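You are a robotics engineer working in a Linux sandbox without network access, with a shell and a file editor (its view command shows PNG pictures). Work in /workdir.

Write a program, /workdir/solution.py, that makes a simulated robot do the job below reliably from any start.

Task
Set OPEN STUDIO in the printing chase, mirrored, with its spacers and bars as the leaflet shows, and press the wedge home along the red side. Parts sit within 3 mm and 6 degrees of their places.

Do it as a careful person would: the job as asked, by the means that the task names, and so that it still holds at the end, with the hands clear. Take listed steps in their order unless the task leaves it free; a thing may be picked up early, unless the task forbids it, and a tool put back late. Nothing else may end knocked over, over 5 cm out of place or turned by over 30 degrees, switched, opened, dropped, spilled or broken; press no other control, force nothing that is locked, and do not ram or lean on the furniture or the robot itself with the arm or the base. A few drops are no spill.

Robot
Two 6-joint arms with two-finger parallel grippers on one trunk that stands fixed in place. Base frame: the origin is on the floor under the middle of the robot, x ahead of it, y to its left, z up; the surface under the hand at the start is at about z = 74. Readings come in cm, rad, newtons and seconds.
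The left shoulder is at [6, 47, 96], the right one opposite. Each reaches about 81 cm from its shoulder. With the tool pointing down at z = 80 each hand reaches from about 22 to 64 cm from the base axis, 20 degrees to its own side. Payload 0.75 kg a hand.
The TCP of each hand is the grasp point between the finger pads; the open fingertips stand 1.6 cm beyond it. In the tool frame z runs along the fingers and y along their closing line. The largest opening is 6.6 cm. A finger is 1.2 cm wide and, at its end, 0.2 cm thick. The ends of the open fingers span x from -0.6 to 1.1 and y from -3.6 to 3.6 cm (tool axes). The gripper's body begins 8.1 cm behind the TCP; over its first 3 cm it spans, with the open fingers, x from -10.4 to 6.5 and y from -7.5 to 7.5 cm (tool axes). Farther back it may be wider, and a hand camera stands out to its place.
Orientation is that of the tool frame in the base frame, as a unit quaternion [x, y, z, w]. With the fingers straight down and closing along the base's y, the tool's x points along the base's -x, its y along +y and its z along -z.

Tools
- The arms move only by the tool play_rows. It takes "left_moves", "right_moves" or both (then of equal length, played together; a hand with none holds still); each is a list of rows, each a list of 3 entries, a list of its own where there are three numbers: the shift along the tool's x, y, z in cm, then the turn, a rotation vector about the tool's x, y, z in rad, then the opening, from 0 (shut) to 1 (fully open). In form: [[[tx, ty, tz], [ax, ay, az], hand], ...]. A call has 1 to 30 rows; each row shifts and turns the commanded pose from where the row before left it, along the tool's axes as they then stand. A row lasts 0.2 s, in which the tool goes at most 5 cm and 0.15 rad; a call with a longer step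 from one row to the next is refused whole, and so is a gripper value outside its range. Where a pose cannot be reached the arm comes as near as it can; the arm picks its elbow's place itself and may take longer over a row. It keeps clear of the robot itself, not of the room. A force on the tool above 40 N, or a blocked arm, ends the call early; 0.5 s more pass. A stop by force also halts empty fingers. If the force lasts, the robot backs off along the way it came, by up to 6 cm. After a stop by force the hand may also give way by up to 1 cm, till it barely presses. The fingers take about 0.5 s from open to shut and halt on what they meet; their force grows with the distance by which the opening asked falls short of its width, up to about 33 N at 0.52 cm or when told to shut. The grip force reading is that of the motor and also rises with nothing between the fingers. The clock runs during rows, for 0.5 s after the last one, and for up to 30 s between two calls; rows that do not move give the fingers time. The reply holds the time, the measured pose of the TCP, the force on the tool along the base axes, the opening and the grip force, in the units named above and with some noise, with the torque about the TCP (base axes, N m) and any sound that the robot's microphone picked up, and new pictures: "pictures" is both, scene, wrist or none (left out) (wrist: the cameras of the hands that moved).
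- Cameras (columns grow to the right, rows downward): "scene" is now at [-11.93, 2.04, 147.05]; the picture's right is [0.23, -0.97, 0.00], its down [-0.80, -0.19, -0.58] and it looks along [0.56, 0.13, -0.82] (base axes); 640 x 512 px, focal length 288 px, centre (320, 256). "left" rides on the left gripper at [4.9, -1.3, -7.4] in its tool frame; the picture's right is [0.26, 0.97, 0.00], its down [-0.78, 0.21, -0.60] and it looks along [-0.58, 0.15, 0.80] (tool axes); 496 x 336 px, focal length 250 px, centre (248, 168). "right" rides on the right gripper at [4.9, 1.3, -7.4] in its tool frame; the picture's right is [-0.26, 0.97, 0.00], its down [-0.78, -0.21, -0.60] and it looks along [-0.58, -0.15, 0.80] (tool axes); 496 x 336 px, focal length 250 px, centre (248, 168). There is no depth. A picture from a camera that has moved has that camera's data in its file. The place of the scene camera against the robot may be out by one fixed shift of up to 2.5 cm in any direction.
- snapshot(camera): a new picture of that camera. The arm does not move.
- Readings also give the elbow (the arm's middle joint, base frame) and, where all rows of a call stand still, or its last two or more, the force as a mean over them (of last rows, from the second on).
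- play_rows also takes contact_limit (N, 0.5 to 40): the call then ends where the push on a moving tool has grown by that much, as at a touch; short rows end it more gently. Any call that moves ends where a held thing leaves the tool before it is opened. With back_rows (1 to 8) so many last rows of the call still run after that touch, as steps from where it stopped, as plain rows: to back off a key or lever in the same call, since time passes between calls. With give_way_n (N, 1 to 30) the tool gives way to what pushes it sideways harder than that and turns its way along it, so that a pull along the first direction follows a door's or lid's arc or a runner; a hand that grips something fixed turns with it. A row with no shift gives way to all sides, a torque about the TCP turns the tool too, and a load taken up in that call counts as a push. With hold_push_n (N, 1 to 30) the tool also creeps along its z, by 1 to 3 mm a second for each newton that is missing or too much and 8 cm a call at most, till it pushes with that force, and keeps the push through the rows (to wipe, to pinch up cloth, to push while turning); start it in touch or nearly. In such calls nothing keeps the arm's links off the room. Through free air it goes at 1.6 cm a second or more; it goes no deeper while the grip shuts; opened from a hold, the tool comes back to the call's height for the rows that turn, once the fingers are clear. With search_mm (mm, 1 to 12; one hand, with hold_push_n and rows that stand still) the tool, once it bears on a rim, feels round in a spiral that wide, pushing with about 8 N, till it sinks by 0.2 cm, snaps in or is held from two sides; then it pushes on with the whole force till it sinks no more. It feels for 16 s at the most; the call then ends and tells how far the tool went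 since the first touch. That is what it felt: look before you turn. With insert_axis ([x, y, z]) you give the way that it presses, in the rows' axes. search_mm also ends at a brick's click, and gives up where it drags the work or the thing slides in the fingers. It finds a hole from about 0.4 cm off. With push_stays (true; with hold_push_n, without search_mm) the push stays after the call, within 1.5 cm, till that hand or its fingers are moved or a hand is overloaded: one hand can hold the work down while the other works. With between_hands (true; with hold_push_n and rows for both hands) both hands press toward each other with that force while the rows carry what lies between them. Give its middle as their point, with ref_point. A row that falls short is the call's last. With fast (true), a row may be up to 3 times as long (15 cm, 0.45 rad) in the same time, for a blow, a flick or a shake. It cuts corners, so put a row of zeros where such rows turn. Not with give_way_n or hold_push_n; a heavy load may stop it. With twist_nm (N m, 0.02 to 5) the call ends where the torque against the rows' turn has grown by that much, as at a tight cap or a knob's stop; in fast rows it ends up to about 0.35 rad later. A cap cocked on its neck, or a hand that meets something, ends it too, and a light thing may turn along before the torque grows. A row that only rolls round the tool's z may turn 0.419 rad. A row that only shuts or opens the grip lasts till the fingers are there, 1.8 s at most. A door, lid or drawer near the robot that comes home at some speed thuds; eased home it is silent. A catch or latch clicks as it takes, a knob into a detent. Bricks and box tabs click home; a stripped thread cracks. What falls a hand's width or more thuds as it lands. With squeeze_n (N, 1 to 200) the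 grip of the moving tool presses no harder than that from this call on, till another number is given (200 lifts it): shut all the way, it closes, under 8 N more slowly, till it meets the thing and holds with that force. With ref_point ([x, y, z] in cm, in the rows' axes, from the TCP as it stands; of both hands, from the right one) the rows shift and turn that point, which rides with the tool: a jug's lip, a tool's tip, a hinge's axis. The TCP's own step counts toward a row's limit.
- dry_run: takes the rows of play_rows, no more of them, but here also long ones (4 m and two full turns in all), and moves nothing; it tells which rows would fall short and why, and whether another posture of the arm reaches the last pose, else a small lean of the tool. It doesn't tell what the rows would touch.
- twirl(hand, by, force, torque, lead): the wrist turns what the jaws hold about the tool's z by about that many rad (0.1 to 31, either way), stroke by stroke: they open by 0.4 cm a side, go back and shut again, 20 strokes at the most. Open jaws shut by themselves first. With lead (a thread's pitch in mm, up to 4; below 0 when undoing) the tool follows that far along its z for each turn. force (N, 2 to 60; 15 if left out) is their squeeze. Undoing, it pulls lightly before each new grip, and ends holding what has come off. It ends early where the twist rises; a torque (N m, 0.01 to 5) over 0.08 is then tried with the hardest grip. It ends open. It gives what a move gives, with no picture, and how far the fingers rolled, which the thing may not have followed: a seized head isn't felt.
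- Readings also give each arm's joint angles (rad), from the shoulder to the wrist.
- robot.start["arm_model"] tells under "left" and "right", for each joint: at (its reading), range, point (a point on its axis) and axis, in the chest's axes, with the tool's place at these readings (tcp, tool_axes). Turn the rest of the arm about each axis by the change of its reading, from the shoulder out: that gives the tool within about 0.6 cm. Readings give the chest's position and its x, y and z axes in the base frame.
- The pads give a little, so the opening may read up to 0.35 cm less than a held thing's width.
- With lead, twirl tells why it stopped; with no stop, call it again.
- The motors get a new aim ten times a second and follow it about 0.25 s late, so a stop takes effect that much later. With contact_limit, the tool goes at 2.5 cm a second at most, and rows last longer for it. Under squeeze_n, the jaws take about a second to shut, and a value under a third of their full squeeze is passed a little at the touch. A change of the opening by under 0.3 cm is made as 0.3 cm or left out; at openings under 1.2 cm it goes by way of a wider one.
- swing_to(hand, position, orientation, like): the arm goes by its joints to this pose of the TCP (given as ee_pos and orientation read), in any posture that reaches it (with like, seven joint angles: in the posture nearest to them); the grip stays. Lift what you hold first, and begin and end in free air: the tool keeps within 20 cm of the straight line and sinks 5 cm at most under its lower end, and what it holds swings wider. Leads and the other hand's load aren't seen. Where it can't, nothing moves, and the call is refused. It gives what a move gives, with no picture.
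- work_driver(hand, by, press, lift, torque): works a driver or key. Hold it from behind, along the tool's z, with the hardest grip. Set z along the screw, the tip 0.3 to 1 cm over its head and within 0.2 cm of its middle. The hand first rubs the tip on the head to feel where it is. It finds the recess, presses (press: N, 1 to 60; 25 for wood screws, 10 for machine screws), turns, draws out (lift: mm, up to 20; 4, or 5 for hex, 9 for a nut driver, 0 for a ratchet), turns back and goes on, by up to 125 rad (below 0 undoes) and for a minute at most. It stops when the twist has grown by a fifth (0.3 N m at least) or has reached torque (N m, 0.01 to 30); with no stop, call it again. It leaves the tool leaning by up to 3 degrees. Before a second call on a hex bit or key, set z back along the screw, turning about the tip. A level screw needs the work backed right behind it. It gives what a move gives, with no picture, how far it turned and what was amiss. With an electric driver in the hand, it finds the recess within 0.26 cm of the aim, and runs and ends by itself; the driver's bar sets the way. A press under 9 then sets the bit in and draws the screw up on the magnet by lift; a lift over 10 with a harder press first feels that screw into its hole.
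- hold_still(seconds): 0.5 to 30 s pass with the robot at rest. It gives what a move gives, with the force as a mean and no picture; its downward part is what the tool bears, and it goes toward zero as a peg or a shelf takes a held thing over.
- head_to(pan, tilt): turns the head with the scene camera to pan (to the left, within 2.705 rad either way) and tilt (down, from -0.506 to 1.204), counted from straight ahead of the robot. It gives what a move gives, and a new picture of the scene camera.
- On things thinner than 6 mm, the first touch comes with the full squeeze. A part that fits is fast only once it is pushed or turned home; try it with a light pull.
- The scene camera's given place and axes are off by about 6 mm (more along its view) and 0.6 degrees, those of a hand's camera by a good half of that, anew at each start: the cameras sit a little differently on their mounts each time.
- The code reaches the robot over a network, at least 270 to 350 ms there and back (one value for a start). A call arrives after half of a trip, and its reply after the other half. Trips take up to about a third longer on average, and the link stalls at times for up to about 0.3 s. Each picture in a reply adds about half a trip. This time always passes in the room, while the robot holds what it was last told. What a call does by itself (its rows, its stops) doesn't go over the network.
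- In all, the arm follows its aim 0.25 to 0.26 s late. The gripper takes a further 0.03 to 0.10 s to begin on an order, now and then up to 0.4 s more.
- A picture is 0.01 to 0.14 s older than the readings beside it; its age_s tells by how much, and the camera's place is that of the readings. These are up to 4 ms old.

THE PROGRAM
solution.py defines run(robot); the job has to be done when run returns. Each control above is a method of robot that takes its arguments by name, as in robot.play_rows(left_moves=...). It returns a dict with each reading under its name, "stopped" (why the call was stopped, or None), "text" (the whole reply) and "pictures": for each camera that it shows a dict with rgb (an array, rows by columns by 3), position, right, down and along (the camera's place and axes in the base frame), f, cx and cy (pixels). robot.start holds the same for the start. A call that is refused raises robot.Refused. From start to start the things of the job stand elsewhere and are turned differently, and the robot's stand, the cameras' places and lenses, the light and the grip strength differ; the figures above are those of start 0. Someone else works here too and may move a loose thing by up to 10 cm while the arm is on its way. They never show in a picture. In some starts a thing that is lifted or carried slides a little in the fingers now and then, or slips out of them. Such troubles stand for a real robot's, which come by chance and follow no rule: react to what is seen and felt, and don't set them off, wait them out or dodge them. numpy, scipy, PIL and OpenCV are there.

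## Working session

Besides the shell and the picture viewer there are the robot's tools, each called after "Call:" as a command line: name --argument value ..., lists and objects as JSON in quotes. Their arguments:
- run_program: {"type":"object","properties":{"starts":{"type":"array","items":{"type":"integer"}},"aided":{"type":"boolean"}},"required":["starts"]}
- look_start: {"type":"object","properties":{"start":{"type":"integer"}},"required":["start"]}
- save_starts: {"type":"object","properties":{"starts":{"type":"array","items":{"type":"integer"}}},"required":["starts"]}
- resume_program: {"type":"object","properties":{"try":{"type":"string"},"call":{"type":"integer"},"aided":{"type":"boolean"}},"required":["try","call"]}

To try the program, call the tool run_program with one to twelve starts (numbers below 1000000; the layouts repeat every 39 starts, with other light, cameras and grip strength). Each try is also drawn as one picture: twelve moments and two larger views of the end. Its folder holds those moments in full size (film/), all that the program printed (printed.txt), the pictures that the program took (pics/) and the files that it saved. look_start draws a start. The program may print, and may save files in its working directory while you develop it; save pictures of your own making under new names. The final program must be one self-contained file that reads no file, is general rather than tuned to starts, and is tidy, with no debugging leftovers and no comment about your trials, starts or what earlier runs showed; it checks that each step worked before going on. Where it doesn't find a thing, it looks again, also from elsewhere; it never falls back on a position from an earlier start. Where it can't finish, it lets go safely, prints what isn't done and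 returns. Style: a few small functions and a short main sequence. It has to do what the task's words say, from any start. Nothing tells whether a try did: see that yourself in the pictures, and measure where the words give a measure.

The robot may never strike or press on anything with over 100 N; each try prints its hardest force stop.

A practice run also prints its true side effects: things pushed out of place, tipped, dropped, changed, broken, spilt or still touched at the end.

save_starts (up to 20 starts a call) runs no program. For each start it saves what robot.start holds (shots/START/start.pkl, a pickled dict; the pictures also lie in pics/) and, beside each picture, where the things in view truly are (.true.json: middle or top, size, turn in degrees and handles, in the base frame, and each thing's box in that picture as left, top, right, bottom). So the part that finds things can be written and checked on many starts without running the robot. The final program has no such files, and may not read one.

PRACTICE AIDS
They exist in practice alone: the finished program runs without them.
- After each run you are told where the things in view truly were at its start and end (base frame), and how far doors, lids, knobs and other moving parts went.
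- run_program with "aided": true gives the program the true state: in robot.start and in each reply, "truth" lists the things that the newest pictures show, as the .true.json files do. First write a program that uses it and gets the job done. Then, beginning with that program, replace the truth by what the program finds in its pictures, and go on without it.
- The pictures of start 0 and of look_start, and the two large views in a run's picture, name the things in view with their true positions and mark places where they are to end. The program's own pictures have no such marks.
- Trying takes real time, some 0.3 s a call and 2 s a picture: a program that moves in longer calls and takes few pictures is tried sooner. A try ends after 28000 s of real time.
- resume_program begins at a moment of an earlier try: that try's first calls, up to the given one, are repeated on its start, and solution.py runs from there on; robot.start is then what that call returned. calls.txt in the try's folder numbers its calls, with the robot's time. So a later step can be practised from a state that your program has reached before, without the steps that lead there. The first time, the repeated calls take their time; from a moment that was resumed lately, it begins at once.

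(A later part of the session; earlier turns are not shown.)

View /workdir/v/a.png

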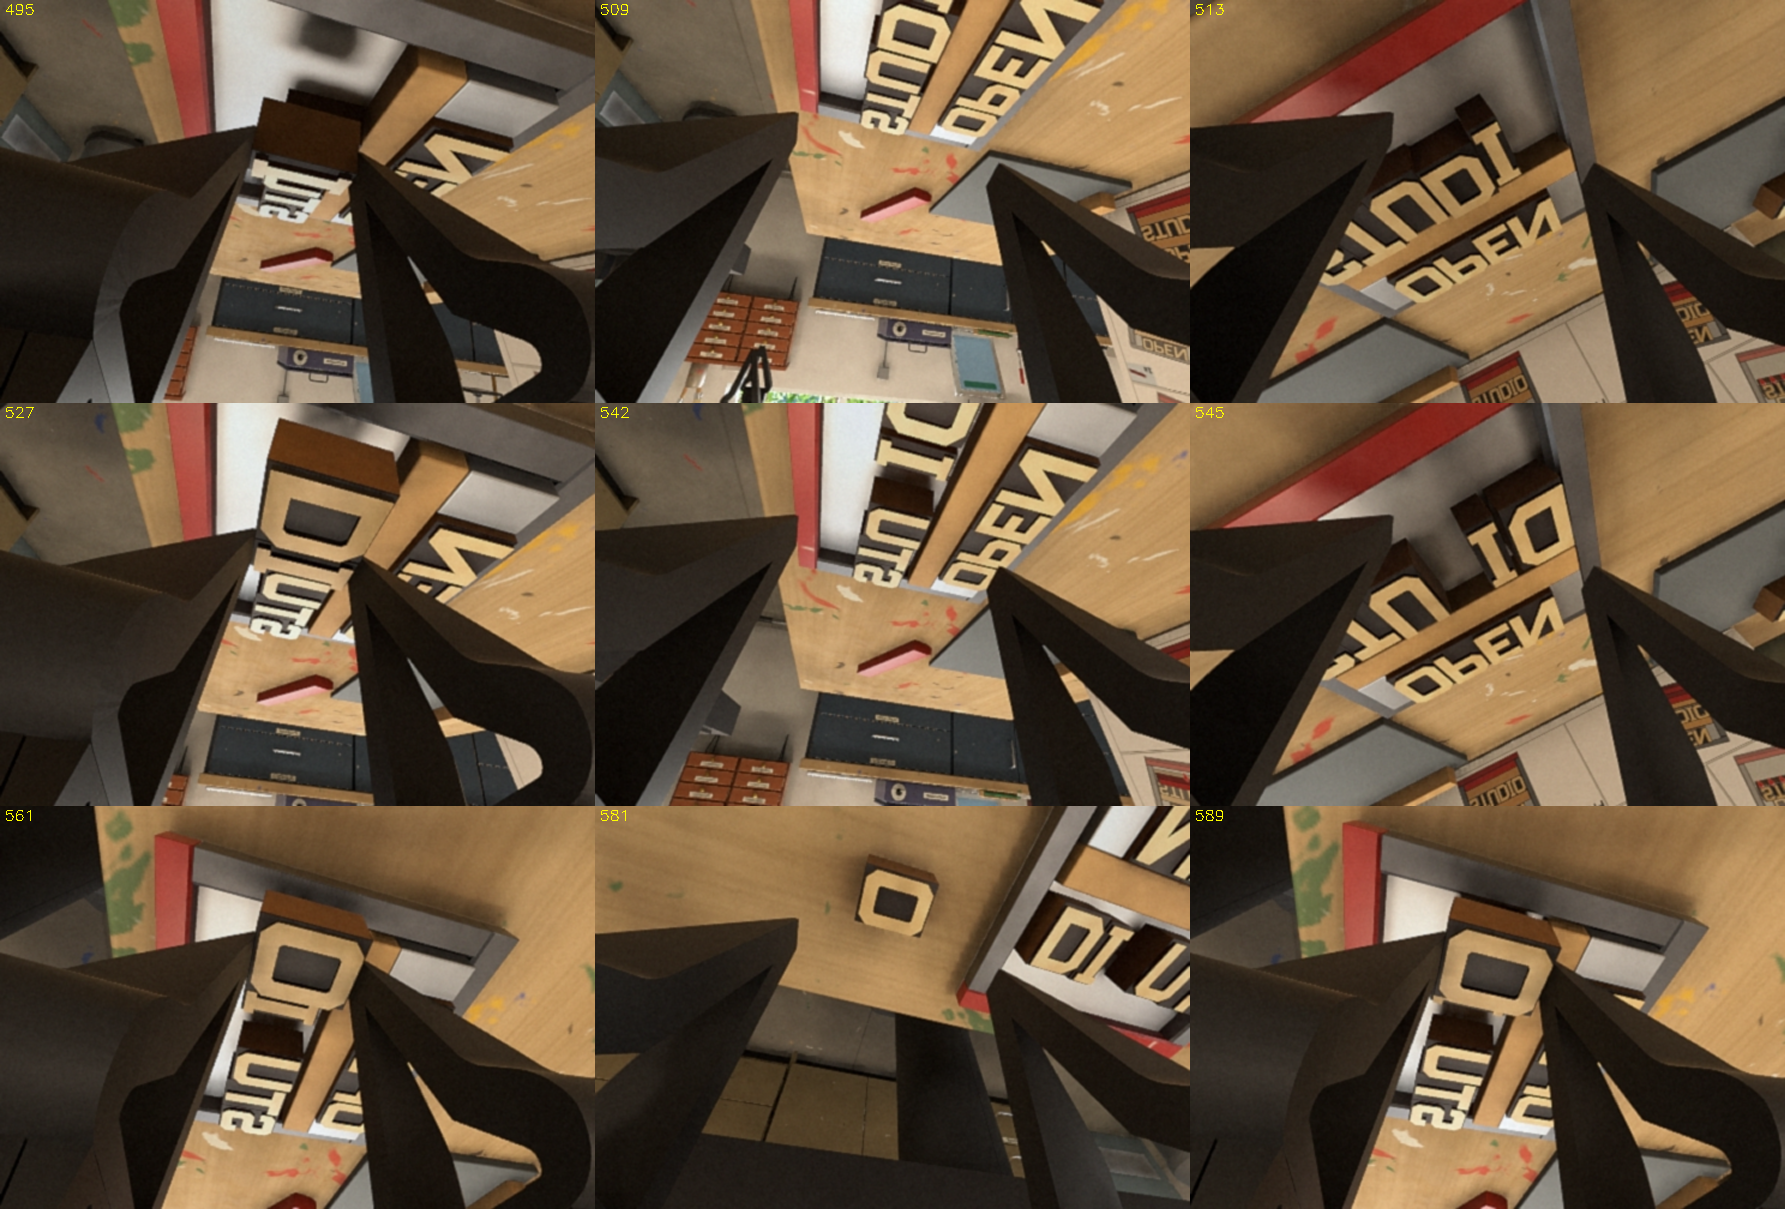

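```bash
cd /workdir && cat off.py rp.py src/dev.py; sed -n 1,140p src/p3_vision.py
```

```text
"""offline helpers: exec the source parts, load recorded runs"""
import sys,glob,pickle,json,time,cv2,numpy as np
sys.path.insert(0,'/workdir');import build
exec(compile(build.source()+open('/workdir/src/dev.py').read(),'sol','exec'))
def load(run):
    run=run if run.startswith('/') else '/workdir/runs/'+run
    calls=pickle.load(open(run+'/rec.pkl','rb'));files={n:sorted(glob.glob(f'{run}/pics/*_{n}.png'),key=lambda f:int(f.split('/')[-1].split('_')[0])) for n in ('left','right','scene')}
    for name,kw,r in calls:
        for n,p in r['pictures'].items():
            p['file']=files[n].pop(0)
    return calls
class Lazy(dict):
    def __missing__(s,k):
        if k=='rgb': return cv2.imread(s['file'])[...,::-1].copy()
        raise KeyError(k)
def reply(c):
    r=dict(c[2]);r['pictures']={n:Lazy(p) for n,p in r['pictures'].items()};return r
class Fake:
    def __init__(s,calls): s.start=reply(calls[0])
def draw(picture,placed,scale=2,colour=(0,255,0),base=None):
    im=base if base is not None else cv2.resize(np.uint8(np.clip(picture.image,0,255))[...,::-1],None,fx=scale,fy=scale,interpolation=cv2.INTER_CUBIC).copy()
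    for k,(sh,pose) in enumerate(placed):
        pts,_,_=edge_points(picture,sh,pose,placed[:k]+placed[k+1:],3)
        for p in picture.project(apply(pose,pts)): cv2.circle(im,tuple(int(v) for v in (p+.5)*scale),1,colour,-1)
    return im
def tile(ims,cols,path):
    ims=list(ims)+[ims[0]*0]*(-len(ims)%cols);cv2.imwrite(path,np.vstack([np.hstack(ims[i:i+cols]) for i in range(0,len(ims),cols)]))
def pictures(run):
    calls=load(run);robot=Fake(calls);world=World(robot);hands={h.name:h for h in world.hands};out=[]
    for n,h in hands.items(): h.study(robot.start['pictures'][n])
    for k,c in enumerate(calls):
        if not c[2]['pictures'] or k==0: continue
        r=reply(c);n=list(r['pictures'])[0];h=hands[n];h.read(r);p=h.study(r['pictures'][n])
        ray=p.pose[:3,:3]@(0,-.22,.975);p.aimed=p.eye+ray*(75-p.eye[2])/ray[2];out.append(p)
    return out
def zoom(p,shape,pose,others=(),size=380,raw=False):
    pts,sp,to=edge_points(p,shape,pose,list(others));px,nm=edge_pixels(p,pose,pts,sp);off,st=edge_offsets(p,px,nm,to,2)
    c=p.project(apply(pose,shape.corners));lo,hi=c.min(0),c.max(0);mid=(lo+hi)/2;s=size/((hi-lo).max()+14)
    A=np.array([[s,0,size/2-s*mid[0]],[0,s,size/2-s*mid[1]]]);im=cv2.warpAffine(np.uint8(np.clip(p.image,0,255))[...,::-1].copy(),A,(size,size),flags=cv2.INTER_CUBIC)
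    if not raw:
        for q,o,t in zip(px,off,st): cv2.circle(im,tuple(int(round(v)) for v in A@np.r_[q,1]),1,(255,0,255) if t<.25 else (0,255,0) if abs(o)<.9 else (255,255,0),-1)
    return im
class Run:
    def __init__(s,run):
        s.name=run;s.calls=load(run);s.snaps={n['call']:n for n in pickle.load(open(f'/workdir/runs/{run}/snaps.pkl','rb'))}
    def picture(s,call,before=False):
        n=s.snaps[call];hp=n['hand_before' if before else 'hand_pose'];p=Picture(reply(s.calls[call])['pictures'][n['hand']],hp@n['mount']);p.mask_fingers(hp,n['width']);p.sort_colours(n['wood']);return p
    def things(s,call,before=False):
        n=s.snaps[call];g=n['grasp_before' if before else 'grasp']
        return [(k,sl,(n['hand_before' if before else 'hand_pose']@g if h and g is not None else P),h,pl) for k,sl,P,h,pl in n['before' if before else 'things']]
    def overlay(s,call,scale=1,raw=False):
        p=s.picture(call);im=draw(p,[] if raw else [(SHAPES[k],P) for k,_,P,_,_ in s.things(call)],scale);cv2.putText(im,str(call),(4,14),0,.5,(0,255,255),1);return im
def world_at(run,call):
    C=pickle.load(open(f'/workdir/runs/{run}/rec.pkl','rb'));K=pickle.load(open(f'/workdir/runs/{run}/checks.pkl','rb'))
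    class R: start=C[call][2]
    return restore(R,K[call])
"""replay recorded replies from a checkpoint with the current source"""
from off import *
class End(BaseException): pass
def replayer(run,call,stop):
    calls=load(run);K=pickle.load(open(f'/workdir/runs/{run}/checks.pkl','rb'))
    class R:
        class Refused(Exception): pass
        start=reply(calls[call]);k=call
        def play_rows(s,**kw):
            if s.k>=stop: raise End()
            s.k+=1;DEV['call']=s.k
            if bool(kw.get('pictures'))!=bool(calls[s.k][2]['pictures']): print('mismatch at',s.k)
            return reply(calls[s.k])
    r=R();return restore(r,K[call])
# ---- development harness
import pickle, time, traceback
np.set_printoptions(precision=2,suppress=True,linewidth=200)
LOG=[];DEV={'call':0,'truth':[],'world':None}
def fmt(a):
    if isinstance(a,Thing): return f'{a.kind}#{a.slot}'
    if isinstance(a,Hand): return a.name
    if isinstance(a,Match): return f'[s{a.score:.2f} n{a.count} {fmt(a.pose)}]'
    if isinstance(a,np.ndarray) and a.shape==(4,4): return f'({a[0,3]:.2f},{a[1,3]:.2f},{a[2,3]:.2f} y{np.degrees(heading(a)):.1f} t{np.degrees(np.arccos(np.clip(a[2,2],-1,1))):.1f})'
    if isinstance(a,(float,np.floating)): return f'{a:.2f}'
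    return str(a)
def note(*a):
    if a[0]=='': return
    LOG.append(f"{DEV['call']:4d} "+' '.join(fmt(x) for x in a))
    if a[0] in ('!failed','!trouble','!dropped','!cut short','!earlier','!resync') and sum(l[4:]==LOG[-1][4:] for l in LOG)<2: print(LOG[-1][:110])
def kind_of(t):
    n=t['name']
    if n.startswith('letter'): return n.split()[1].upper()
    if n=='furniture board': return 'bar board' if t['size'][0]<20 else 'letter board'
    return {'printing chase':'chase','metal spacer':'spacer','spacing bar':'bar','locking wedge':'wedge','forme leaflet':'leaflet'}.get(n,n)
class Recorder:
    def __init__(s,robot): s.robot,s.start,s.Refused,s.calls=robot,robot.start,robot.Refused,[];s.keep('start',{},robot.start)
    def keep(s,name,kw,r):
        c={k:v for k,v in r.items() if k!='pictures'};c['pictures']={n:{k:v for k,v in p.items() if k!='rgb'} for n,p in (r.get('pictures') or {}).items()}
        s.calls.append((name,kw,c));DEV['call']=len(s.calls)-1
        if r.get('pictures') and r.get('truth'): DEV['truth']=r['truth']
    def __getattr__(s,name):
        def f(**kw):
            r=getattr(s.robot,name)(**kw);s.keep(name,kw,r);return r
        return f
_run=globals().get('run')
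def run(robot):
    rec=Recorder(robot);t=time.time()
    try: _run(rec)
    except Exception: print(traceback.format_exc()[-1200:])
    finally:
        print(f'calls {len(rec.calls)} pics {sum(bool(c[2]["pictures"]) for c in rec.calls)} real {time.time()-t:.0f}s cpu {time.process_time():.0f}s clock {rec.calls[-1][2]["clock"]:.0f}')
        open('log.txt','w').write('\n'.join(LOG)+'\n');pickle.dump(rec.calls,open('rec.pkl','wb'));pickle.dump(SNAPS,open('snaps.pkl','wb'));pickle.dump(CHECKS,open('checks.pkl','wb'))
def all_truth(calls):
    T={}
    for c in calls:
        for t in c[2].get('truth') or []: T[(t['name'],tuple(t['centre']))]=t
    return list(T.values())
def compare(world,truth):
    """rigid-align estimates with truth"""
    pairs=[]
    for th in world.things:
        c=[t for t in truth if kind_of(t)==th.kind]
        if c: pairs.append((th,min(c,key=lambda t:norm(np.array(t['centre'])-th.position))))
    A=np.array([th.position for th,t in pairs if th.kind!='leaflet']);B=np.array([t['centre'] for th,t in pairs if th.kind!='leaflet'])
    w=np.ones(len(A))
    for _ in range(4):
        a,b=np.average(A,0,w),np.average(B,0,w);H=((A-a)[:,:2]*w[:,None]).T@(B-b)[:,:2];ang=np.arctan2(H[0,1]-H[1,0],H[0,0]+H[1,1])
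        M=shift(b[0],b[1],0)@turn(Z,ang)@shift(-a[0],-a[1],0);w=1/(1+(norm(apply(M,A)-B,axis=1)/.3)**2)
    out=[]
    for th,t in pairs:
        P=M@th.pose;e=P[:3,3]-t['centre'];per=180 if len(th.shape.alike)>1 else 360
        dy=(np.degrees(heading(P))-t['yaw']+per/2)%per-per/2;tilt=np.degrees(np.arccos(np.clip(P[2,2],-1,1)));tilt=min(tilt,180-tilt) if th.kind in('spacer','bar') else tilt
        dt=tilt-t['tilt'];dt=(dt+45)%90-45 if th.kind=='bar' else dt
        out.append((th,e,dy,dt))
    return M,out,[kind_of(t) for t in truth if not any(t is u for _,u in pairs)]
def compare_now(world,calls):
    truth=all_truth(calls)
    if not truth: return
    M,out,missing=compare(world,truth);print(fmt(M),'missing',missing,[k for k in FLAT_KINDS+('A','R') if not world.all(k)],'rms',np.round(np.sqrt(np.median([e**2 for _,e,_,_ in out],0)),2))
    for th,e,dy,dt in out:
        if norm(e)>.8 or (th.kind!='spacer' and (abs(dy)>6 or abs(dt)>8)) or th.misses: print('   ',fmt(th),np.round(e,2),f'{dy:.1f} {dt:.1f} flat{th.flat:d} m{th.misses} s{th.sightings} d{th.detail:.1f} r{th.rating:.2f}')
def true_misfit(kind,slot):
    T=DEV['truth'];c=[t for t in T if kind_of(t)=='chase'];P=[t for t in T if kind_of(t)==kind]
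    if c: DEV['chase']=c[0]
    if not P or 'chase' not in DEV: return 'n/a'
    c=DEV['chase'];C=shift(*c['centre'])@turn(Z,rad(c['yaw']));t=min(P,key=lambda t:norm(apply(C,slot[:3,3])-t['centre']))
    d=apply(inv(C),t['centre'])-slot[:3,3]
    return f"true({d[0]:.1f},{d[1]:.1f},{d[2]:.1f} y{(t['yaw']-c['yaw']+90)%180-90:.0f} t{t['tilt']}) ch{c['centre'][:2]}{c['yaw']:.0f}"
SNAPS=[];CHECKS={}
def checkpoint(world):
    CHECKS[DEV['call']]=pickle.dumps(([dict(t.__dict__) for t in world.things],{k:[t.slot for t in v] if k=='forme' else v for k,v in world.__dict__.items() if k not in('things','hands','focus','robot')},[{k:v for k,v in h.__dict__.items() if k not in('world','held','robot','reply')} for h in world.hands]))
def restore(robot,blob):
    T,W,H=pickle.loads(blob);w=World(robot);w.__dict__.update(W)
    for d in T: t=Thing(d['kind'],d['pose'],d['slot']);t.__dict__.update(d);w.things.append(t)
    w.forme=[[t for t in w.things if t.slot==k][0] for k in w.forme]
    for h,d in zip(w.hands,H): h.shades=[d['wood']]*8 if 'wood' in d else [];h.__dict__.update(d);h.shades=[a if np.ndim(a)==2 else np.tile(a,(300,1)) for a in h.shades];h.robot=robot;h.read(robot.start)
    return w
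_study=Hand.study
def study(s,data):
    before=[(t.kind,t.slot,t.pose.copy(),t.held,t.placed) for t in s.world.things];g=s.grasp if s.held else None;hp=s.pose
    p=_study(s,data)
    SNAPS.append(dict(call=DEV['call'],hand=s.name,hand_before=hp,hand_pose=s.pose,mount=s.mount,width=s.width,wood=table_colour(s.shades),before=before,grasp_before=g,grasp=s.grasp if s.held else None,things=[(t.kind,t.slot,t.pose.copy(),t.held,t.placed) for t in s.world.things]))
    return p
Hand.study=study


# ---------------------------------------------------------------- fitting shapes to a picture

@dataclass
class Match:
    pose: np.ndarray
    score: float            # share of the visible edges that the picture bears out
    count: int              # edge points in view
    weight: np.ndarray      # information matrix of a twist of the pose
    pull: np.ndarray        # gradient that goes with it


class Picture:
    """A hand camera's picture, with the camera's pose and the pixels that the fingers leave clear."""

    def __init__(self, data, pose):
        self.pose, self.focal = pose, data["f"]
        self.centre = np.array([data["cx"], data["cy"]]) - 0.5
        self.image = cv2.GaussianBlur(np.float32(data["rgb"]), (0, 0), 0.6)
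        self.log = np.log(self.image + 20)
        self.clear = np.zeros(self.image.shape[:2], np.float32)
        self.clear[3:-3, 3:-3] = 1
        self.colours, self.slopes = {"light": self.log[..., 0].copy()}, {}

    @property
    def eye(self):
        return self.pose[:3, 3]

    def project(self, points):
        local = (points - self.eye) @ self.pose[:3, :3]
        return local[..., :2] / np.maximum(local[..., 2:], 0.2) * self.focal + self.centre

    def sample(self, layer, pixels):
        flat = np.float32(np.clip(pixels, -9, 9999))[(None,) * (3 - pixels.ndim)]
        values = cv2.remap(layer, flat, None, cv2.INTER_LINEAR) if flat.size else np.zeros(0)
        return values.reshape(pixels.shape[:-1] + layer.shape[2:])

    def mask_fingers(self, hand_pose, width):
        """Take the pixels that the fingers cover out of the clear ones."""
        knuckle = [(x, y, z) for x, z in ((-2, -4), (2.0, -3.8), (2.4, -4.4), (2.7, -7)) for y in (0.6, 2.9)]
        for part in (finger_section(0) + finger_section(8), knuckle):
            for points in both_fingers(part, width):
                hull = cv2.convexHull(np.int32(np.round(self.project(apply(hand_pose, points)))))
                cv2.fillConvexPoly(self.clear, hull, 0)
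        self.clear = cv2.erode(self.clear, np.ones((7, 7)))

    def table_shades(self):
        """The log colours at those points of the table's near part that are in view."""
        points = grid(range(22, 48), range(-36, 46), (TABLE,))
        return self.sample(self.log, self.project(points[self.sees(points, Solids([]))]))

    def sort_colours(self, table):
        """Rate each pixel for the colours of the things, against the log colour of the table."""
        red, green, blue = np.moveaxis(self.log - table, -1, 0)

        def ramp(value, low, high):
            return np.float32(np.clip((value - low) / (high - low), 0, 1))
        reddish, grey = ramp(red - green, 0.15, 0.4), ramp(blue - red, 0.1, 0.4) * ramp(red - green, 0.15, 0)
        self.colours |= {"red": reddish, "grey": grey, "frame": grey + 2 * reddish,
                         "steel": 1.3 * ramp(blue, -0.45, 0.65) * ramp(blue - red, 0.05, 0.3),
                         "paper": ramp(blue - red, 0, 0.3),
                         "wood": ramp(red, -0.7, 0.3) * ramp(blue - red, 0.3, 0.1) * ramp(red - green, 0.35, 0.2),
                         "brown": ramp(red - green, 0.07, 0.15) * ramp(red - green, 0.45, 0.3) * ramp(red, -0.9, -0.5),
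                         "dark": ramp(red, -0.25, -0.55) * ramp(red - green, 0.45, 0.3)}

    def slope(self, colour, blur):
        """Gradient of a colour's layer, scaled so that a step of one gives one."""
        if (colour, blur) not in self.slopes:
            soft = cv2.GaussianBlur(self.colours[colour], (0, 0), blur)
            self.slopes[colour, blur] = np.dstack(np.gradient(soft)[::-1]) * 2.5 * np.hypot(blur, 1)
        return self.slopes[colour, blur]

    def sees(self, points, solids):
        """Which points lie in the clear part of the picture with none of the solids in front."""
        seen = self.sample(self.clear, self.project(points)) > 0.99
        seen[seen] = ~solids.hide(self.eye, points[seen])
        return seen


def table_colour(shades):
    """The log colour of the bare wood, which is the warmest of the light shades that are not red."""
    shades = np.vstack(shades + [np.log([[220, 180, 130], [50, 50, 50]] * 10)])
    light = shades[(shades[:, 0] - shades[:, 1] < 0.45) & (shades[:, 0] >= np.median(shades[:, 0]))]
    warmth = light[:, 0] - light[:, 2]
    return np.median(light[warmth > np.percentile(warmth, 85) - 0.1], 0)


class Solids:
    """The boxes of some shapes at their poses, for tests of sight and of clearance."""

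    def __init__(self, placed):
        boxes = [(inv(pose), box) for shape, pose in placed for box in shape.boxes]
        self.frames = np.array([frame for frame, _ in boxes]).reshape(-1, 4, 4)
        self.low, self.high = np.array([box for _, box in boxes]).reshape(-1, 2, 1, 3).swapaxes(0, 1)

    def hide(self, eye, points):
        """Which of the points a box hides from the eye."""
        origin = apply(self.frames, eye[None])
        rays = apply(self.frames, points) - origin + 1e-9
        a, b = (self.low + 0.03 - origin) / rays, (self.high - 0.03 - origin) / rays
        enter, leave = np.minimum(a, b).max(2), np.maximum(a, b).min(2)
        return ((enter < leave) & (enter < 1) & (leave > 0)).any(0)

    def distance(self, points):
        """Distance of each point from the nearest box; below zero inside one."""
        local = apply(self.frames, points)
        beyond = np.maximum(self.low - local, local - self.high)
        return (norm(np.maximum(beyond, 0), axis=2) + np.minimum(beyond.max(2), 0)).min(0, initial=99)


def edge_points(picture, shape, pose, others, spacing=4):
    """Visible points on a shape's edges, in its own frame, with their edges' directions and tones."""
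    sight = apply(inv(pose), picture.eye) - shape.start
    left, right = (sight * shape.left).sum(1), (sight * shape.right).sum(1)
    tone = shape.tone * (right < 0)
    if shape.colour_at(pose) in LIT:
        tone = 1.0 * (shape.left @ pose[2, :3] > 0.7) - (shape.right @ pose[2, :3] > 0.7)
    used = (left > np.maximum(right, 0)) & ((shape.tone >= 0) | (right < 0) | (tone != 0))
    start, span, tone = shape.start[used], (shape.end - shape.start)[used], tone[used]
    length = norm(picture.project(apply(pose, start + span)) - picture.project(apply(pose, start)), axis=1)
    counts = np.where(length > 3, np.clip((length - 2) // spacing, 1, 24), 0).astype(int)
    edge = np.repeat(np.arange(len(counts)), counts)
    along = (np.arange(len(edge)) - (np.cumsum(counts) - counts)[edge] + 1) / (counts[edge] + 1)
    points = start[edge] + along[:, None] * span[edge]
    seen = picture.sees(apply(pose, points), Solids(others + [(shape, pose)]))
    return points[seen], span[edge][seen], tone[edge][seen]


def edge_pixels(picture, pose, points, spans):
    """Pixels of edge points, and unit normals there that point to the left of the edges."""
    pixels = picture.project(apply(pose, points))
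    along = picture.project(apply(pose, points + 0.01 * spans)) - pixels
    return pixels, along[:, ::-1] * (1, -1) / (norm(along, axis=1, keepdims=True) + 1e-9)


def edge_offsets(picture, pixels, normals, tones, reach):
    """Distance along each normal to the likeliest sharp edge in the picture, and that edge's strength."""
    steps = np.arange(-reach - 3.5, reach + 3.6, 0.5)
    line = pixels[:, None] + steps[:, None] * normals[:, None]
```

```bash
cd /workdir && sed -n 140,382p src/p3_vision.py; cat src/p6_survey.py
```

```text
    line = pixels[:, None] + steps[:, None] * normals[:, None]
    aside = (normals[:, ::-1] * (1.2, -1.2))[:, None]
    profile = sum(picture.sample(picture.image, line + k * aside) for k in (-1, 0, 1)) / 3
    change = profile[:, 2:] - profile[:, :-2]
    slope = norm(change, axis=2) * (change.sum(2) * tones[:, None] >= 0)
    before, peak, after = slope[:, 4:-6], slope[:, 5:-5], slope[:, 6:-4]
    sharpness = peak - np.minimum(slope[:, :-10], slope[:, 10:])
    strength = np.minimum(sharpness / (norm(profile[:, 6:-6], axis=2) + 40) / 0.06, 1)
    strength *= (peak > before) & (peak >= after) & (strength > 0.25)
    offset = (steps[6:-6] + 0.25 * (before - after) / np.minimum(before - 2 * peak + after, -1e-6)) * (strength > 0)
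    best = np.arange(len(pixels)), (strength * np.exp(-1.4 * (offset / reach) ** 2)).argmax(1)
    return offset[best], strength[best]


def edge_jacobian(picture, pose, points, normals):
    """Shift of each edge point along its normal, in pixels, for a twist of the pose."""
    arms = points @ pose[:3, :3].T
    local = (arms + pose[:3, 3] - picture.eye) @ picture.pose[:3, :3]
    slope = np.c_[normals, -(normals * local[:, :2]).sum(1) / local[:, 2]] * picture.focal / local[:, 2:]
    slope = slope @ picture.pose[:3, :3].T
    return np.c_[slope, np.cross(arms, slope)]


def point_shares(spans):
    """Weights for edge points by which the short edges of a long thing have a say, too."""
    shares = 1 / np.sqrt((spans[:, None] == spans).all(2).sum(1))
    return shares / shares.sum()


def outline_rating(picture, shape, poses, points, spans, tones, blur):
    """How well the steps in a shape's colour follow its outline, for each of several poses."""
    normals = np.float32(edge_pixels(picture, poses[0], points, spans)[1] * tones[:, None])
    pixels = np.clip(picture.project(apply(poses, points)) + 0.5, 0, np.array(picture.clear.shape[::-1]) - 1)
    column, row = np.moveaxis(pixels.astype(int), -1, 0)
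    steps = (picture.slope(shape.colour_at(poses[0]), blur)[row, column] * normals).sum(2)
    return np.where(picture.clear[row, column], np.tanh(steps / 0.45), 0.15) @ point_shares(spans)


def outline_points(picture, shape, pose, others):
    """Up to a hundred edge points at which the shape's colour steps."""
    points, spans, tones = edge_points(picture, shape, pose, others, 5)
    chosen = np.nonzero(tones)[0]
    chosen = chosen[::1 + len(chosen) // 100]
    return points[chosen], spans[chosen], tones[chosen]


def coarse_search(picture, shape, guess, spread, others):
    """The pose, drawn with the given covariance, whose outline lies best on the picture's colours."""
    root, draws = np.linalg.cholesky(spread), np.zeros((1, 6))
    for scale, count in ((1.2, 900), (0.5, 40), (0.25, 30), (0.12, 30), (0.06, 20)):
        best = nudged(guess, root @ draws[0])
        points, spans, tones = outline_points(picture, shape, best, others)
        if len(points) < 6:
            break
        slopes = edge_jacobian(picture, best, points, edge_pixels(picture, best, points, spans)[1]) @ root
        blur = np.clip(2 ** np.round(np.log2(0.4 * scale * norm(slopes, axis=1).mean())), 1, 8)
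        draws = np.r_[draws, np.repeat(draws, count, 0) + RANDOM.normal(0, scale, (count * len(draws), 6))]
        rating = outline_rating(picture, shape, nudged(guess, draws @ root.T), points, spans, tones, blur)
        draws = draws[np.argsort(0.004 * (draws ** 2).sum(1) - rating)[:10]]
    return nudged(guess, root @ draws[0])


def fit(picture, shape, guess, spread, others=(), search=True, start=None):
    """Fit a shape's edges to the picture, from a guess of its pose with the given covariance.

    A seventh unknown takes up how far blur makes the bright side of each edge swell.
    """
    others, prior = list(others), np.diag([0, 0, 0, 0, 0, 0, 0.3 ** -2])
    prior[:6, :6] = inv(spread)
    pose = coarse_search(picture, shape, guess, spread, others) if search else guess if start is None else start
    for reach in (3, 3, 2, 2):
        points, spans, tones = edge_points(picture, shape, pose, others)
        if len(points) < 8:
            return Match(guess, 0.0, len(points), np.zeros((6, 6)), np.zeros(6))
        pixels, normals = edge_pixels(picture, pose, points, spans)
        offsets, strengths = edge_offsets(picture, pixels, normals, tones * (shape.colour_at(pose) == "light"), reach)
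        slopes = np.c_[edge_jacobian(picture, pose, points, normals), tones]
        away, rest = np.r_[twist_between(guess, pose), 0], offsets
        for _ in range(4):
            trust = strengths / (1 + (rest / (0.3 * reach)) ** 2) * 4 / (1 + len(points) / 60)
            weight = slopes.T @ (slopes * trust[:, None])
            step = np.linalg.solve(weight + prior, slopes.T @ (trust * offsets) - prior @ away)
            rest = offsets - slopes @ step
        pose = nudged(pose, step[:6])
    score = point_shares(spans) @ (np.minimum(2 * strengths, 1) * np.exp(-(rest / 1.1) ** 4))
    weight = weight[:6, :6] - np.outer(weight[6, :6], weight[6, :6]) / (weight[6, 6] + prior[6, 6])
    return Match(pose, score, len(points), weight, slopes[:, :6].T @ (trust * rest))


def glyph_likeness(picture, shape, pose, others=()):
    """Correlation of a letter's face with the picture; None if it is no letter or too little of the face shows."""
    if shape.glyph is None:
        return None
    rows, columns = shape.glyph.shape
    cells = grid(np.arange(rows) - (rows - 1) / 2, np.arange(columns) - (columns - 1) / 2)[:, ::-1] * PIXEL
    points, sight = apply(pose, np.c_[cells, np.full(len(cells), FACE)]), picture.eye - pose[:3, 3]
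    seen = picture.sees(points, Solids(others))
    if seen.mean() < 0.55 or sight @ pose[:3, 2] < 0.4 * norm(sight):
        return None
    shades = picture.sample(picture.image, picture.project(points[seen]))[:, 0]
    return np.corrcoef(shades + RANDOM.normal(0, 2, len(shades)), shape.glyph.ravel()[seen])[0, 1]


def colour_likeness(picture, shape, pose, others=()):
    """How much of its colour a thing's visible surface has; fairly much if too little of it shows."""
    steps = (-0.7, -0.35, 0, 0.35, 0.7)
    faces = np.vstack([np.roll(grid(steps, steps, (-1, 1)), k, 1) for k in range(3)])
    colour = {"light": "dark", "frame": "red"}.get(shape.colour_at(pose), shape.colour_at(pose))
    if colour in LIT:
        faces = faces[np.trunc(faces) @ pose[2, :3] > 0.5]
    if shape.colour == "frame":
        faces = grid(steps, (-0.92,), (1,))
    points = apply(pose, faces[(faces[:, 2] < 1) | (shape.glyph is None)] * shape.half)
    points = points[picture.sees(points, Solids(list(others) + [(shape, pose)]))]
    if len(points) < 3 or colour == "paper":
        return 0.7
    return min(picture.sample(picture.colours[colour], picture.project(points)).mean() / 0.45, 1)


def belief(picture, shape, match, others):
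    """How well a match is borne out by the edges, the glyph and the colour together, from 0 to 1."""
    outline = outline_points(picture, shape, match.pose, list(others))
    if match.count < 12 or len(outline[0]) < 4:
        return 0.0
    likeness = glyph_likeness(picture, shape, match.pose, others)
    if likeness is not None:
        return min(match.score + 0.15, 2 * likeness - 0.85)
    contrast = min(outline_rating(picture, shape, match.pose[None], *outline, 1)[0] / 0.75, 1)
    colour = colour_likeness(picture, shape, match.pose, others)
    return min((match.score + contrast) * (colour + 1) / 4, 0.6 + match.count / 80)


# ---------------------------------------------------------------- spotting things anywhere in a picture

def top_views(picture, layer, centre, reach, cell, angles):
    """A level square round the centre as seen from above, turned by each angle, with its frame."""
    size = int(2 * reach / cell)
    camera = np.array([[picture.focal, 0, picture.centre[0]], [0, picture.focal, picture.centre[1]], Z])
    for angle in angles:
        frame = shift(centre) @ turn(Z, angle) @ shift(-reach, -reach, 0)
        warp = camera @ (inv(picture.pose) @ frame)[:3, [0, 1, 3]] * (cell, cell, 1)
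        yield frame, cv2.warpPerspective(layer, warp, (size, size), flags=cv2.INTER_LINEAR | cv2.WARP_INVERSE_MAP)


def peaks(rating, least, count=12):
    rows, columns = np.nonzero((rating > least) & (rating == cv2.dilate(rating, np.ones((5, 5)))))
    best = np.argsort(-rating[rows, columns])[:count]
    return zip(rating[rows, columns][best], np.c_[columns, rows][best])


def best_apart(spots, apart, count):
    """The best of the spots (rating, kind, pose), no two of them close together."""
    kept = []
    for spot in sorted(spots, key=lambda spot: -spot[0]):
        if len(kept) < count and all(norm(spot[2][:2, 3] - other[2][:2, 3]) > apart for other in kept):
            kept.append(spot)
    return kept


def spot_letters(picture, centre, reach):
    """Likely upright letters, by the correlation of their faces with top views."""
    spots, layer = [], np.dstack([picture.image[..., 0], picture.colours["dark"] * picture.clear, picture.clear])
    level = (*centre[:2], TABLE + MAT_HEIGHT / 2 + 2 * FACE)
    for frame, view in top_views(picture, layer, level, reach, PIXEL, rad(np.arange(0, 180, 10))):
        dark, clear = (cv2.blur(view[..., k], (15, 21), anchor=(0, 0)) for k in (1, 2))
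        shades, gate = view[..., 0].copy(), (dark > 0.08) & (dark < 0.8) & (clear > 0.85)
        for kind in LETTER_WIDTH:
            glyph = SHAPES[kind].glyph
            for flip in range(2 // len(SHAPES[kind].alike)):
                rating = cv2.matchTemplate(shades, np.rot90(glyph, 2 * flip).copy(), cv2.TM_CCOEFF_NORMED)
                for value, cell in peaks(rating * gate[:len(rating), :rating.shape[1]], 0.5):
                    middle = (cell + (np.array(glyph.shape[::-1]) - 1) / 2) * PIXEL
                    spots.append((value, kind, frame @ shift(*middle, -FACE) @ turn(Z, np.pi * flip)))
    return best_apart(spots, 1.8, 18)


def spot_boxes(picture, kind, rest, centre, reach):
    """Likely places of a box-like thing that rests in a given way, by the steps in its colour round its top."""
    shape, spots = SHAPES[kind], []
    half = np.abs(rest[:3, :3]) @ shape.half
    cell, colour = max(0.17, half[:2].max() / 24), shape.colour_at(rest)
    a, b = np.round(half[:2] / cell).astype(int)
    level = (*centre[:2], TABLE + 2 * half[2] + (MAT_HEIGHT / 2 if shape.radius < 8 else 0))
    layer = np.dstack([picture.colours[colour], picture.clear])
    layer = cv2.GaussianBlur(layer, (0, 0), max(0.3, 0.6 * cell * picture.focal / norm(picture.eye - level)))
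    slack = np.ones((2 * int((0.35 if colour in LIT else 0.75) / cell) + 1,) * 2)
    for frame, view in top_views(picture, layer, level, reach, cell, rad(np.arange(0, 180, 5 if a + b > 24 else 10))):
        clear, rating = view[..., 1] > 0.9, 0
        for axis, window, offset in ((0, (2 * a - 1, 1), b), (1, (1, 2 * b - 1), a)):
            for sign in (1, -1):
                steps = np.where(clear, np.tanh(sign * np.gradient(view[..., 0], axis=axis) / 0.18), 0.2)
                rating += np.roll(cv2.dilate(cv2.blur(steps, window), slack), sign * offset, axis) / 4
        filling = cv2.blur(np.where(clear, view[..., 0], 0.25), (2 * a - 1, 2 * b - 1))
        rating = cv2.GaussianBlur(np.float32(rating * np.minimum(filling / 0.5, 1)), (0, 0), len(slack) / 3)
        spots += [(value, kind, frame @ shift(*(spot * cell), -half[2]) @ rest) for value, spot in peaks(rating, 0.25)]
    elsewhere = best_apart(spots, 8, 3)[1:] if kind == "chase" else []      # a board with the wedge looks like it
    return best_apart(spots, 1.0, 3 if shape.radius > 8 else 6) + elsewhere


def spotting_spread(picture, shape, pose):
    """Covariance of a pose that comes from a top view: sure across the line of sight only."""
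    sight, spread = pose[:3, 3] - picture.eye, np.zeros((6, 6))
    loose = 0.3 if shape.colour == "grey" else 1
    spread[:3, :3] = np.diag([1, 1, loose ** 4]) * (0.1 + 0.045 * shape.radius) ** 2
    spread[:3, :3] += np.outer(sight, sight) * (0.025 * loose) ** 2
    angles = np.minimum(0.5 / np.maximum(np.roll(shape.half, 1), np.roll(shape.half, 2)), 0.2)
    squeeze = np.diag([loose, loose, 0.6]) @ pose[:3, :3] * angles
    spread[3:, 3:] = squeeze @ squeeze.T
    return spread


def readings(kind, pose):
    """The kinds and poses that a thing could be mistaken for."""
    shape = SHAPES[kind]
    if shape.glyph is not None and pose[2, 2] > 0.7:
        return [(other, pose @ flip) for other in LETTER_WIDTH
                for flip in (UPRIGHT, HALF_TURN)[:2 // len(SHAPES[other].alike)]]
    if kind == "wedge" and abs(pose[2, 2]) > 0.7:
        return [(kind, pose), (kind, pose @ turn(X, np.pi))]
    if kind == "spacer" and abs(pose[2, 1]) > 0.7:      # a lying one looks so when half of it is hidden
        top = shift(0.8 * Y * np.sign(pose[2, 1]))
        return [(kind, pose @ top @ roll @ inv(top)) for roll in [UPRIGHT] + QUARTER_TURNS]
    if kind in ("chase", "wedge") or shape.glyph is not None:
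        return [(kind, pose), (kind, pose @ turn(np.eye(3)[np.abs(pose[2, :3]).argmax()], np.pi))]
    return [(kind, pose)]


def recognise(picture, kind, pose, others, search=True):
    """Fit the likeliest readings of a spot; gives the belief, kind and match of the best one."""
    def likeness(kind, pose):
        return glyph_likeness(picture, SHAPES[kind], pose, others)
    shape, results = SHAPES[kind], []
    spread = spotting_spread(picture, shape, pose)
    if search:
        pose = fit(picture, shape, pose, spread, others).pose
    choices = readings(kind, pose)
    search = len(choices) > 1 and kind in ("chase", "spacer")
    if kind in LETTER_WIDTH:
        choices = sorted(choices, key=lambda choice: -(likeness(*choice) or 0))[:3]
    for kind, pose in choices:
        match = fit(picture, SHAPES[kind], pose, spread, others, search)
        results.append((belief(picture, SHAPES[kind], match, others), kind, match))
    return max(results, key=lambda result: result[0] + 2 * (likeness(result[1], result[2].pose) or 0.9))


# ---------------------------------------------------------------- finding the things

TOPPLED = [turn(axis, angle) for axis in (Y, X) for angle in (np.pi / 2, -np.pi / 2)] + [turn(Y, np.pi)]


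def look(world, point, distance, bearing=(-0.3, 0, 1), hands=None):
    """Have the nearest hand that can do so take a picture of a point; gives the hand and the picture."""
    point = np.array(point, float)
    for hand in hands or sorted(world.hands, key=lambda hand: norm(point - shoulder(hand.side)) - 12 * hand.out):
        pose = hand.aim(point, distance, np.array(bearing, float))
        if pose is not None:
            hand.make_way()
            hand.opening = 0 if hand.held else OPENING
            try:
                hand.travel(pose)
            except NoWay:
                continue
            return hand, hand.see()
    return None, None


def scan(hand, picture, centre, kinds, toppled=False):
    """Take in all things of the given kinds that show round a point of a picture."""
    world = hand.world
    if any(kind in LETTER_WIDTH for kind in kinds):
        world.discover(hand, picture, spot_letters(picture, centre, 16))
    for kind in kinds:
        rests = TOPPLED * toppled if kind in LETTER_WIDTH else [UPRIGHT]
        rests = rests + {"wedge": TOPPLED[2:3], "spacer": TOPPLED[2:3] * toppled}.get(kind, [])
        for rest in rests * (world.lacks(kind) or kind in FLAT_KINDS):
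            world.discover(hand, picture, spot_boxes(picture, kind, rest, centre, 26 if kind in FLAT_KINDS else 18))


def follow_forme(world, picture, around):
    """Find a chase that is too full to show its outline by the letters that are set in it."""
    spots, letters = spot_letters(picture, around, 16), [thing for thing in world.forme if thing.kind in LETTERS]

    def on_table(pose):
        return shift(*pose[:2, 3], 0) @ turn(Z, heading(pose))

    def support(motion):
        return sum(kind == thing.kind and norm(apply(motion, thing.position)[:2] - pose[:2, 3]) < 1.2
                   for _, kind, pose in spots for thing in letters)
    motions = [on_table(pose @ flip) @ inv(on_table(thing.pose))
               for _, kind, pose in spots for thing in letters if kind == thing.kind for flip in thing.shape.alike]
    motion = max(motions, key=support, default=None)
    if motions and support(motion) >= max(3, len(letters) / 2):
        world.slide_chase(motion @ world.chase.pose, 1)


def find_chase(world, hand, around):
    """Find the chase from high up, so that this hand learns where it is in relation to it."""
    for offset in sorted(grid((0, -9, 7), (0, -12, 12), (0,)), key=norm):
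        _, picture = look(world, around + offset, 36, (-0.45, -0.1 * hand.side, 1), [hand])
        if picture and not world.shown("chase"):
            follow_forme(world, picture, around + offset)
            scan(hand, picture, around + offset, ["chase"])
            world.observe(hand, picture)
        if picture and world.shown("chase"):
            hand.oriented = True
            return world.chase
    raise Trouble(f"the {hand.name} hand does not find the chase")


def inspect(world, thing, bearing):
    """Look closely at a doubtful find; at a fallen letter from the side that shows its face or its foot."""
    thing.inspected, side = True, thing.pose[:3, 2] * (1, 1, 0)
    look(world, thing.position, 12 + 1.5 * thing.shape.radius, Z - side * np.sign(side[0]) if thing.fallen else bearing)


def search(world, kinds, around):
    """Look over the table, from a place outward and from several sides, till none of the kinds is lacking."""
    for thing in world.things:      # what is lacking may have been taken for another letter
        if thing.kind in LETTER_WIDTH:
            thing.detail = min(thing.detail, 8)
    sweeps = (((0, 0), (-0.3, 0, 1)), ((6, 6), (-0.1, 0.5, 1)), ((0, 6), (-0.1, -0.5, 1)), ((6, 0), (0.2, 0, 1)))
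    stations = [(norm(point - around) + 14 * k, point, bearing, k > 0) for k, (offset, bearing) in enumerate(sweeps)
                for point in world.home[:3, 3] + grid(range(-17, 15, 10), range(-36, 48, 12), (0,)) + (*offset, 0)]
    stations = [(0, around, (-0.3, 0, 1), False)] + sorted(stations, key=lambda station: station[0])
    for _, point, bearing, toppled in stations[:60]:
        hand, picture = look(world, point, 24, bearing)
        if picture:
            scan(hand, picture, point, kinds, toppled or sum(world.lacks(kind) for kind in kinds) == 1)
        for thing in world.things[:]:
            if thing.kind in kinds and world.lacks(thing.kind) and not (thing.sure or thing.misses or thing.inspected):
                inspect(world, thing, bearing)
        if not any(world.lacks(kind) for kind in kinds):
            return
    raise Trouble("not found: " + ", ".join(kind for kind in kinds if world.lacks(kind)))


def survey(world):
    """Find the chase with both hands, then the boards beside it and everything that goes into it."""
    for hand in world.hands:
        if not hand.mounts:
            hand.see()
    for hand, board, kinds in zip(world.hands, BOARDS, (LETTERS, PARTS)):
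        known = world.all("chase")
        chase = find_chase(world, hand, known[0].position if known else np.array([49, 8, TABLE]))
        if not world.all("leaflet"):
            behind = shift(chase.position + (15, 0, 14)) @ turn(Z, -np.pi / 2)
            world.add("leaflet", behind, [2.5, 2.5, 0.01, 0.001, 0.001, 0.04])
        middle = chase.position - 21 * hand.side * Y
        for point, distance in ((middle - 2 * X, 34), (chase.position, 24), (middle - 2 * X, 27)):
            _, picture = look(world, point, distance, (-0.45, -0.2 * hand.side, 1), [hand])
            if picture and not any(thing.sure for thing in world.all(board)):
                scan(hand, picture, middle, [board])
        world.home = chase.pose
        search(world, kinds, middle)
    world.home = world.chase.pose
    return True
```

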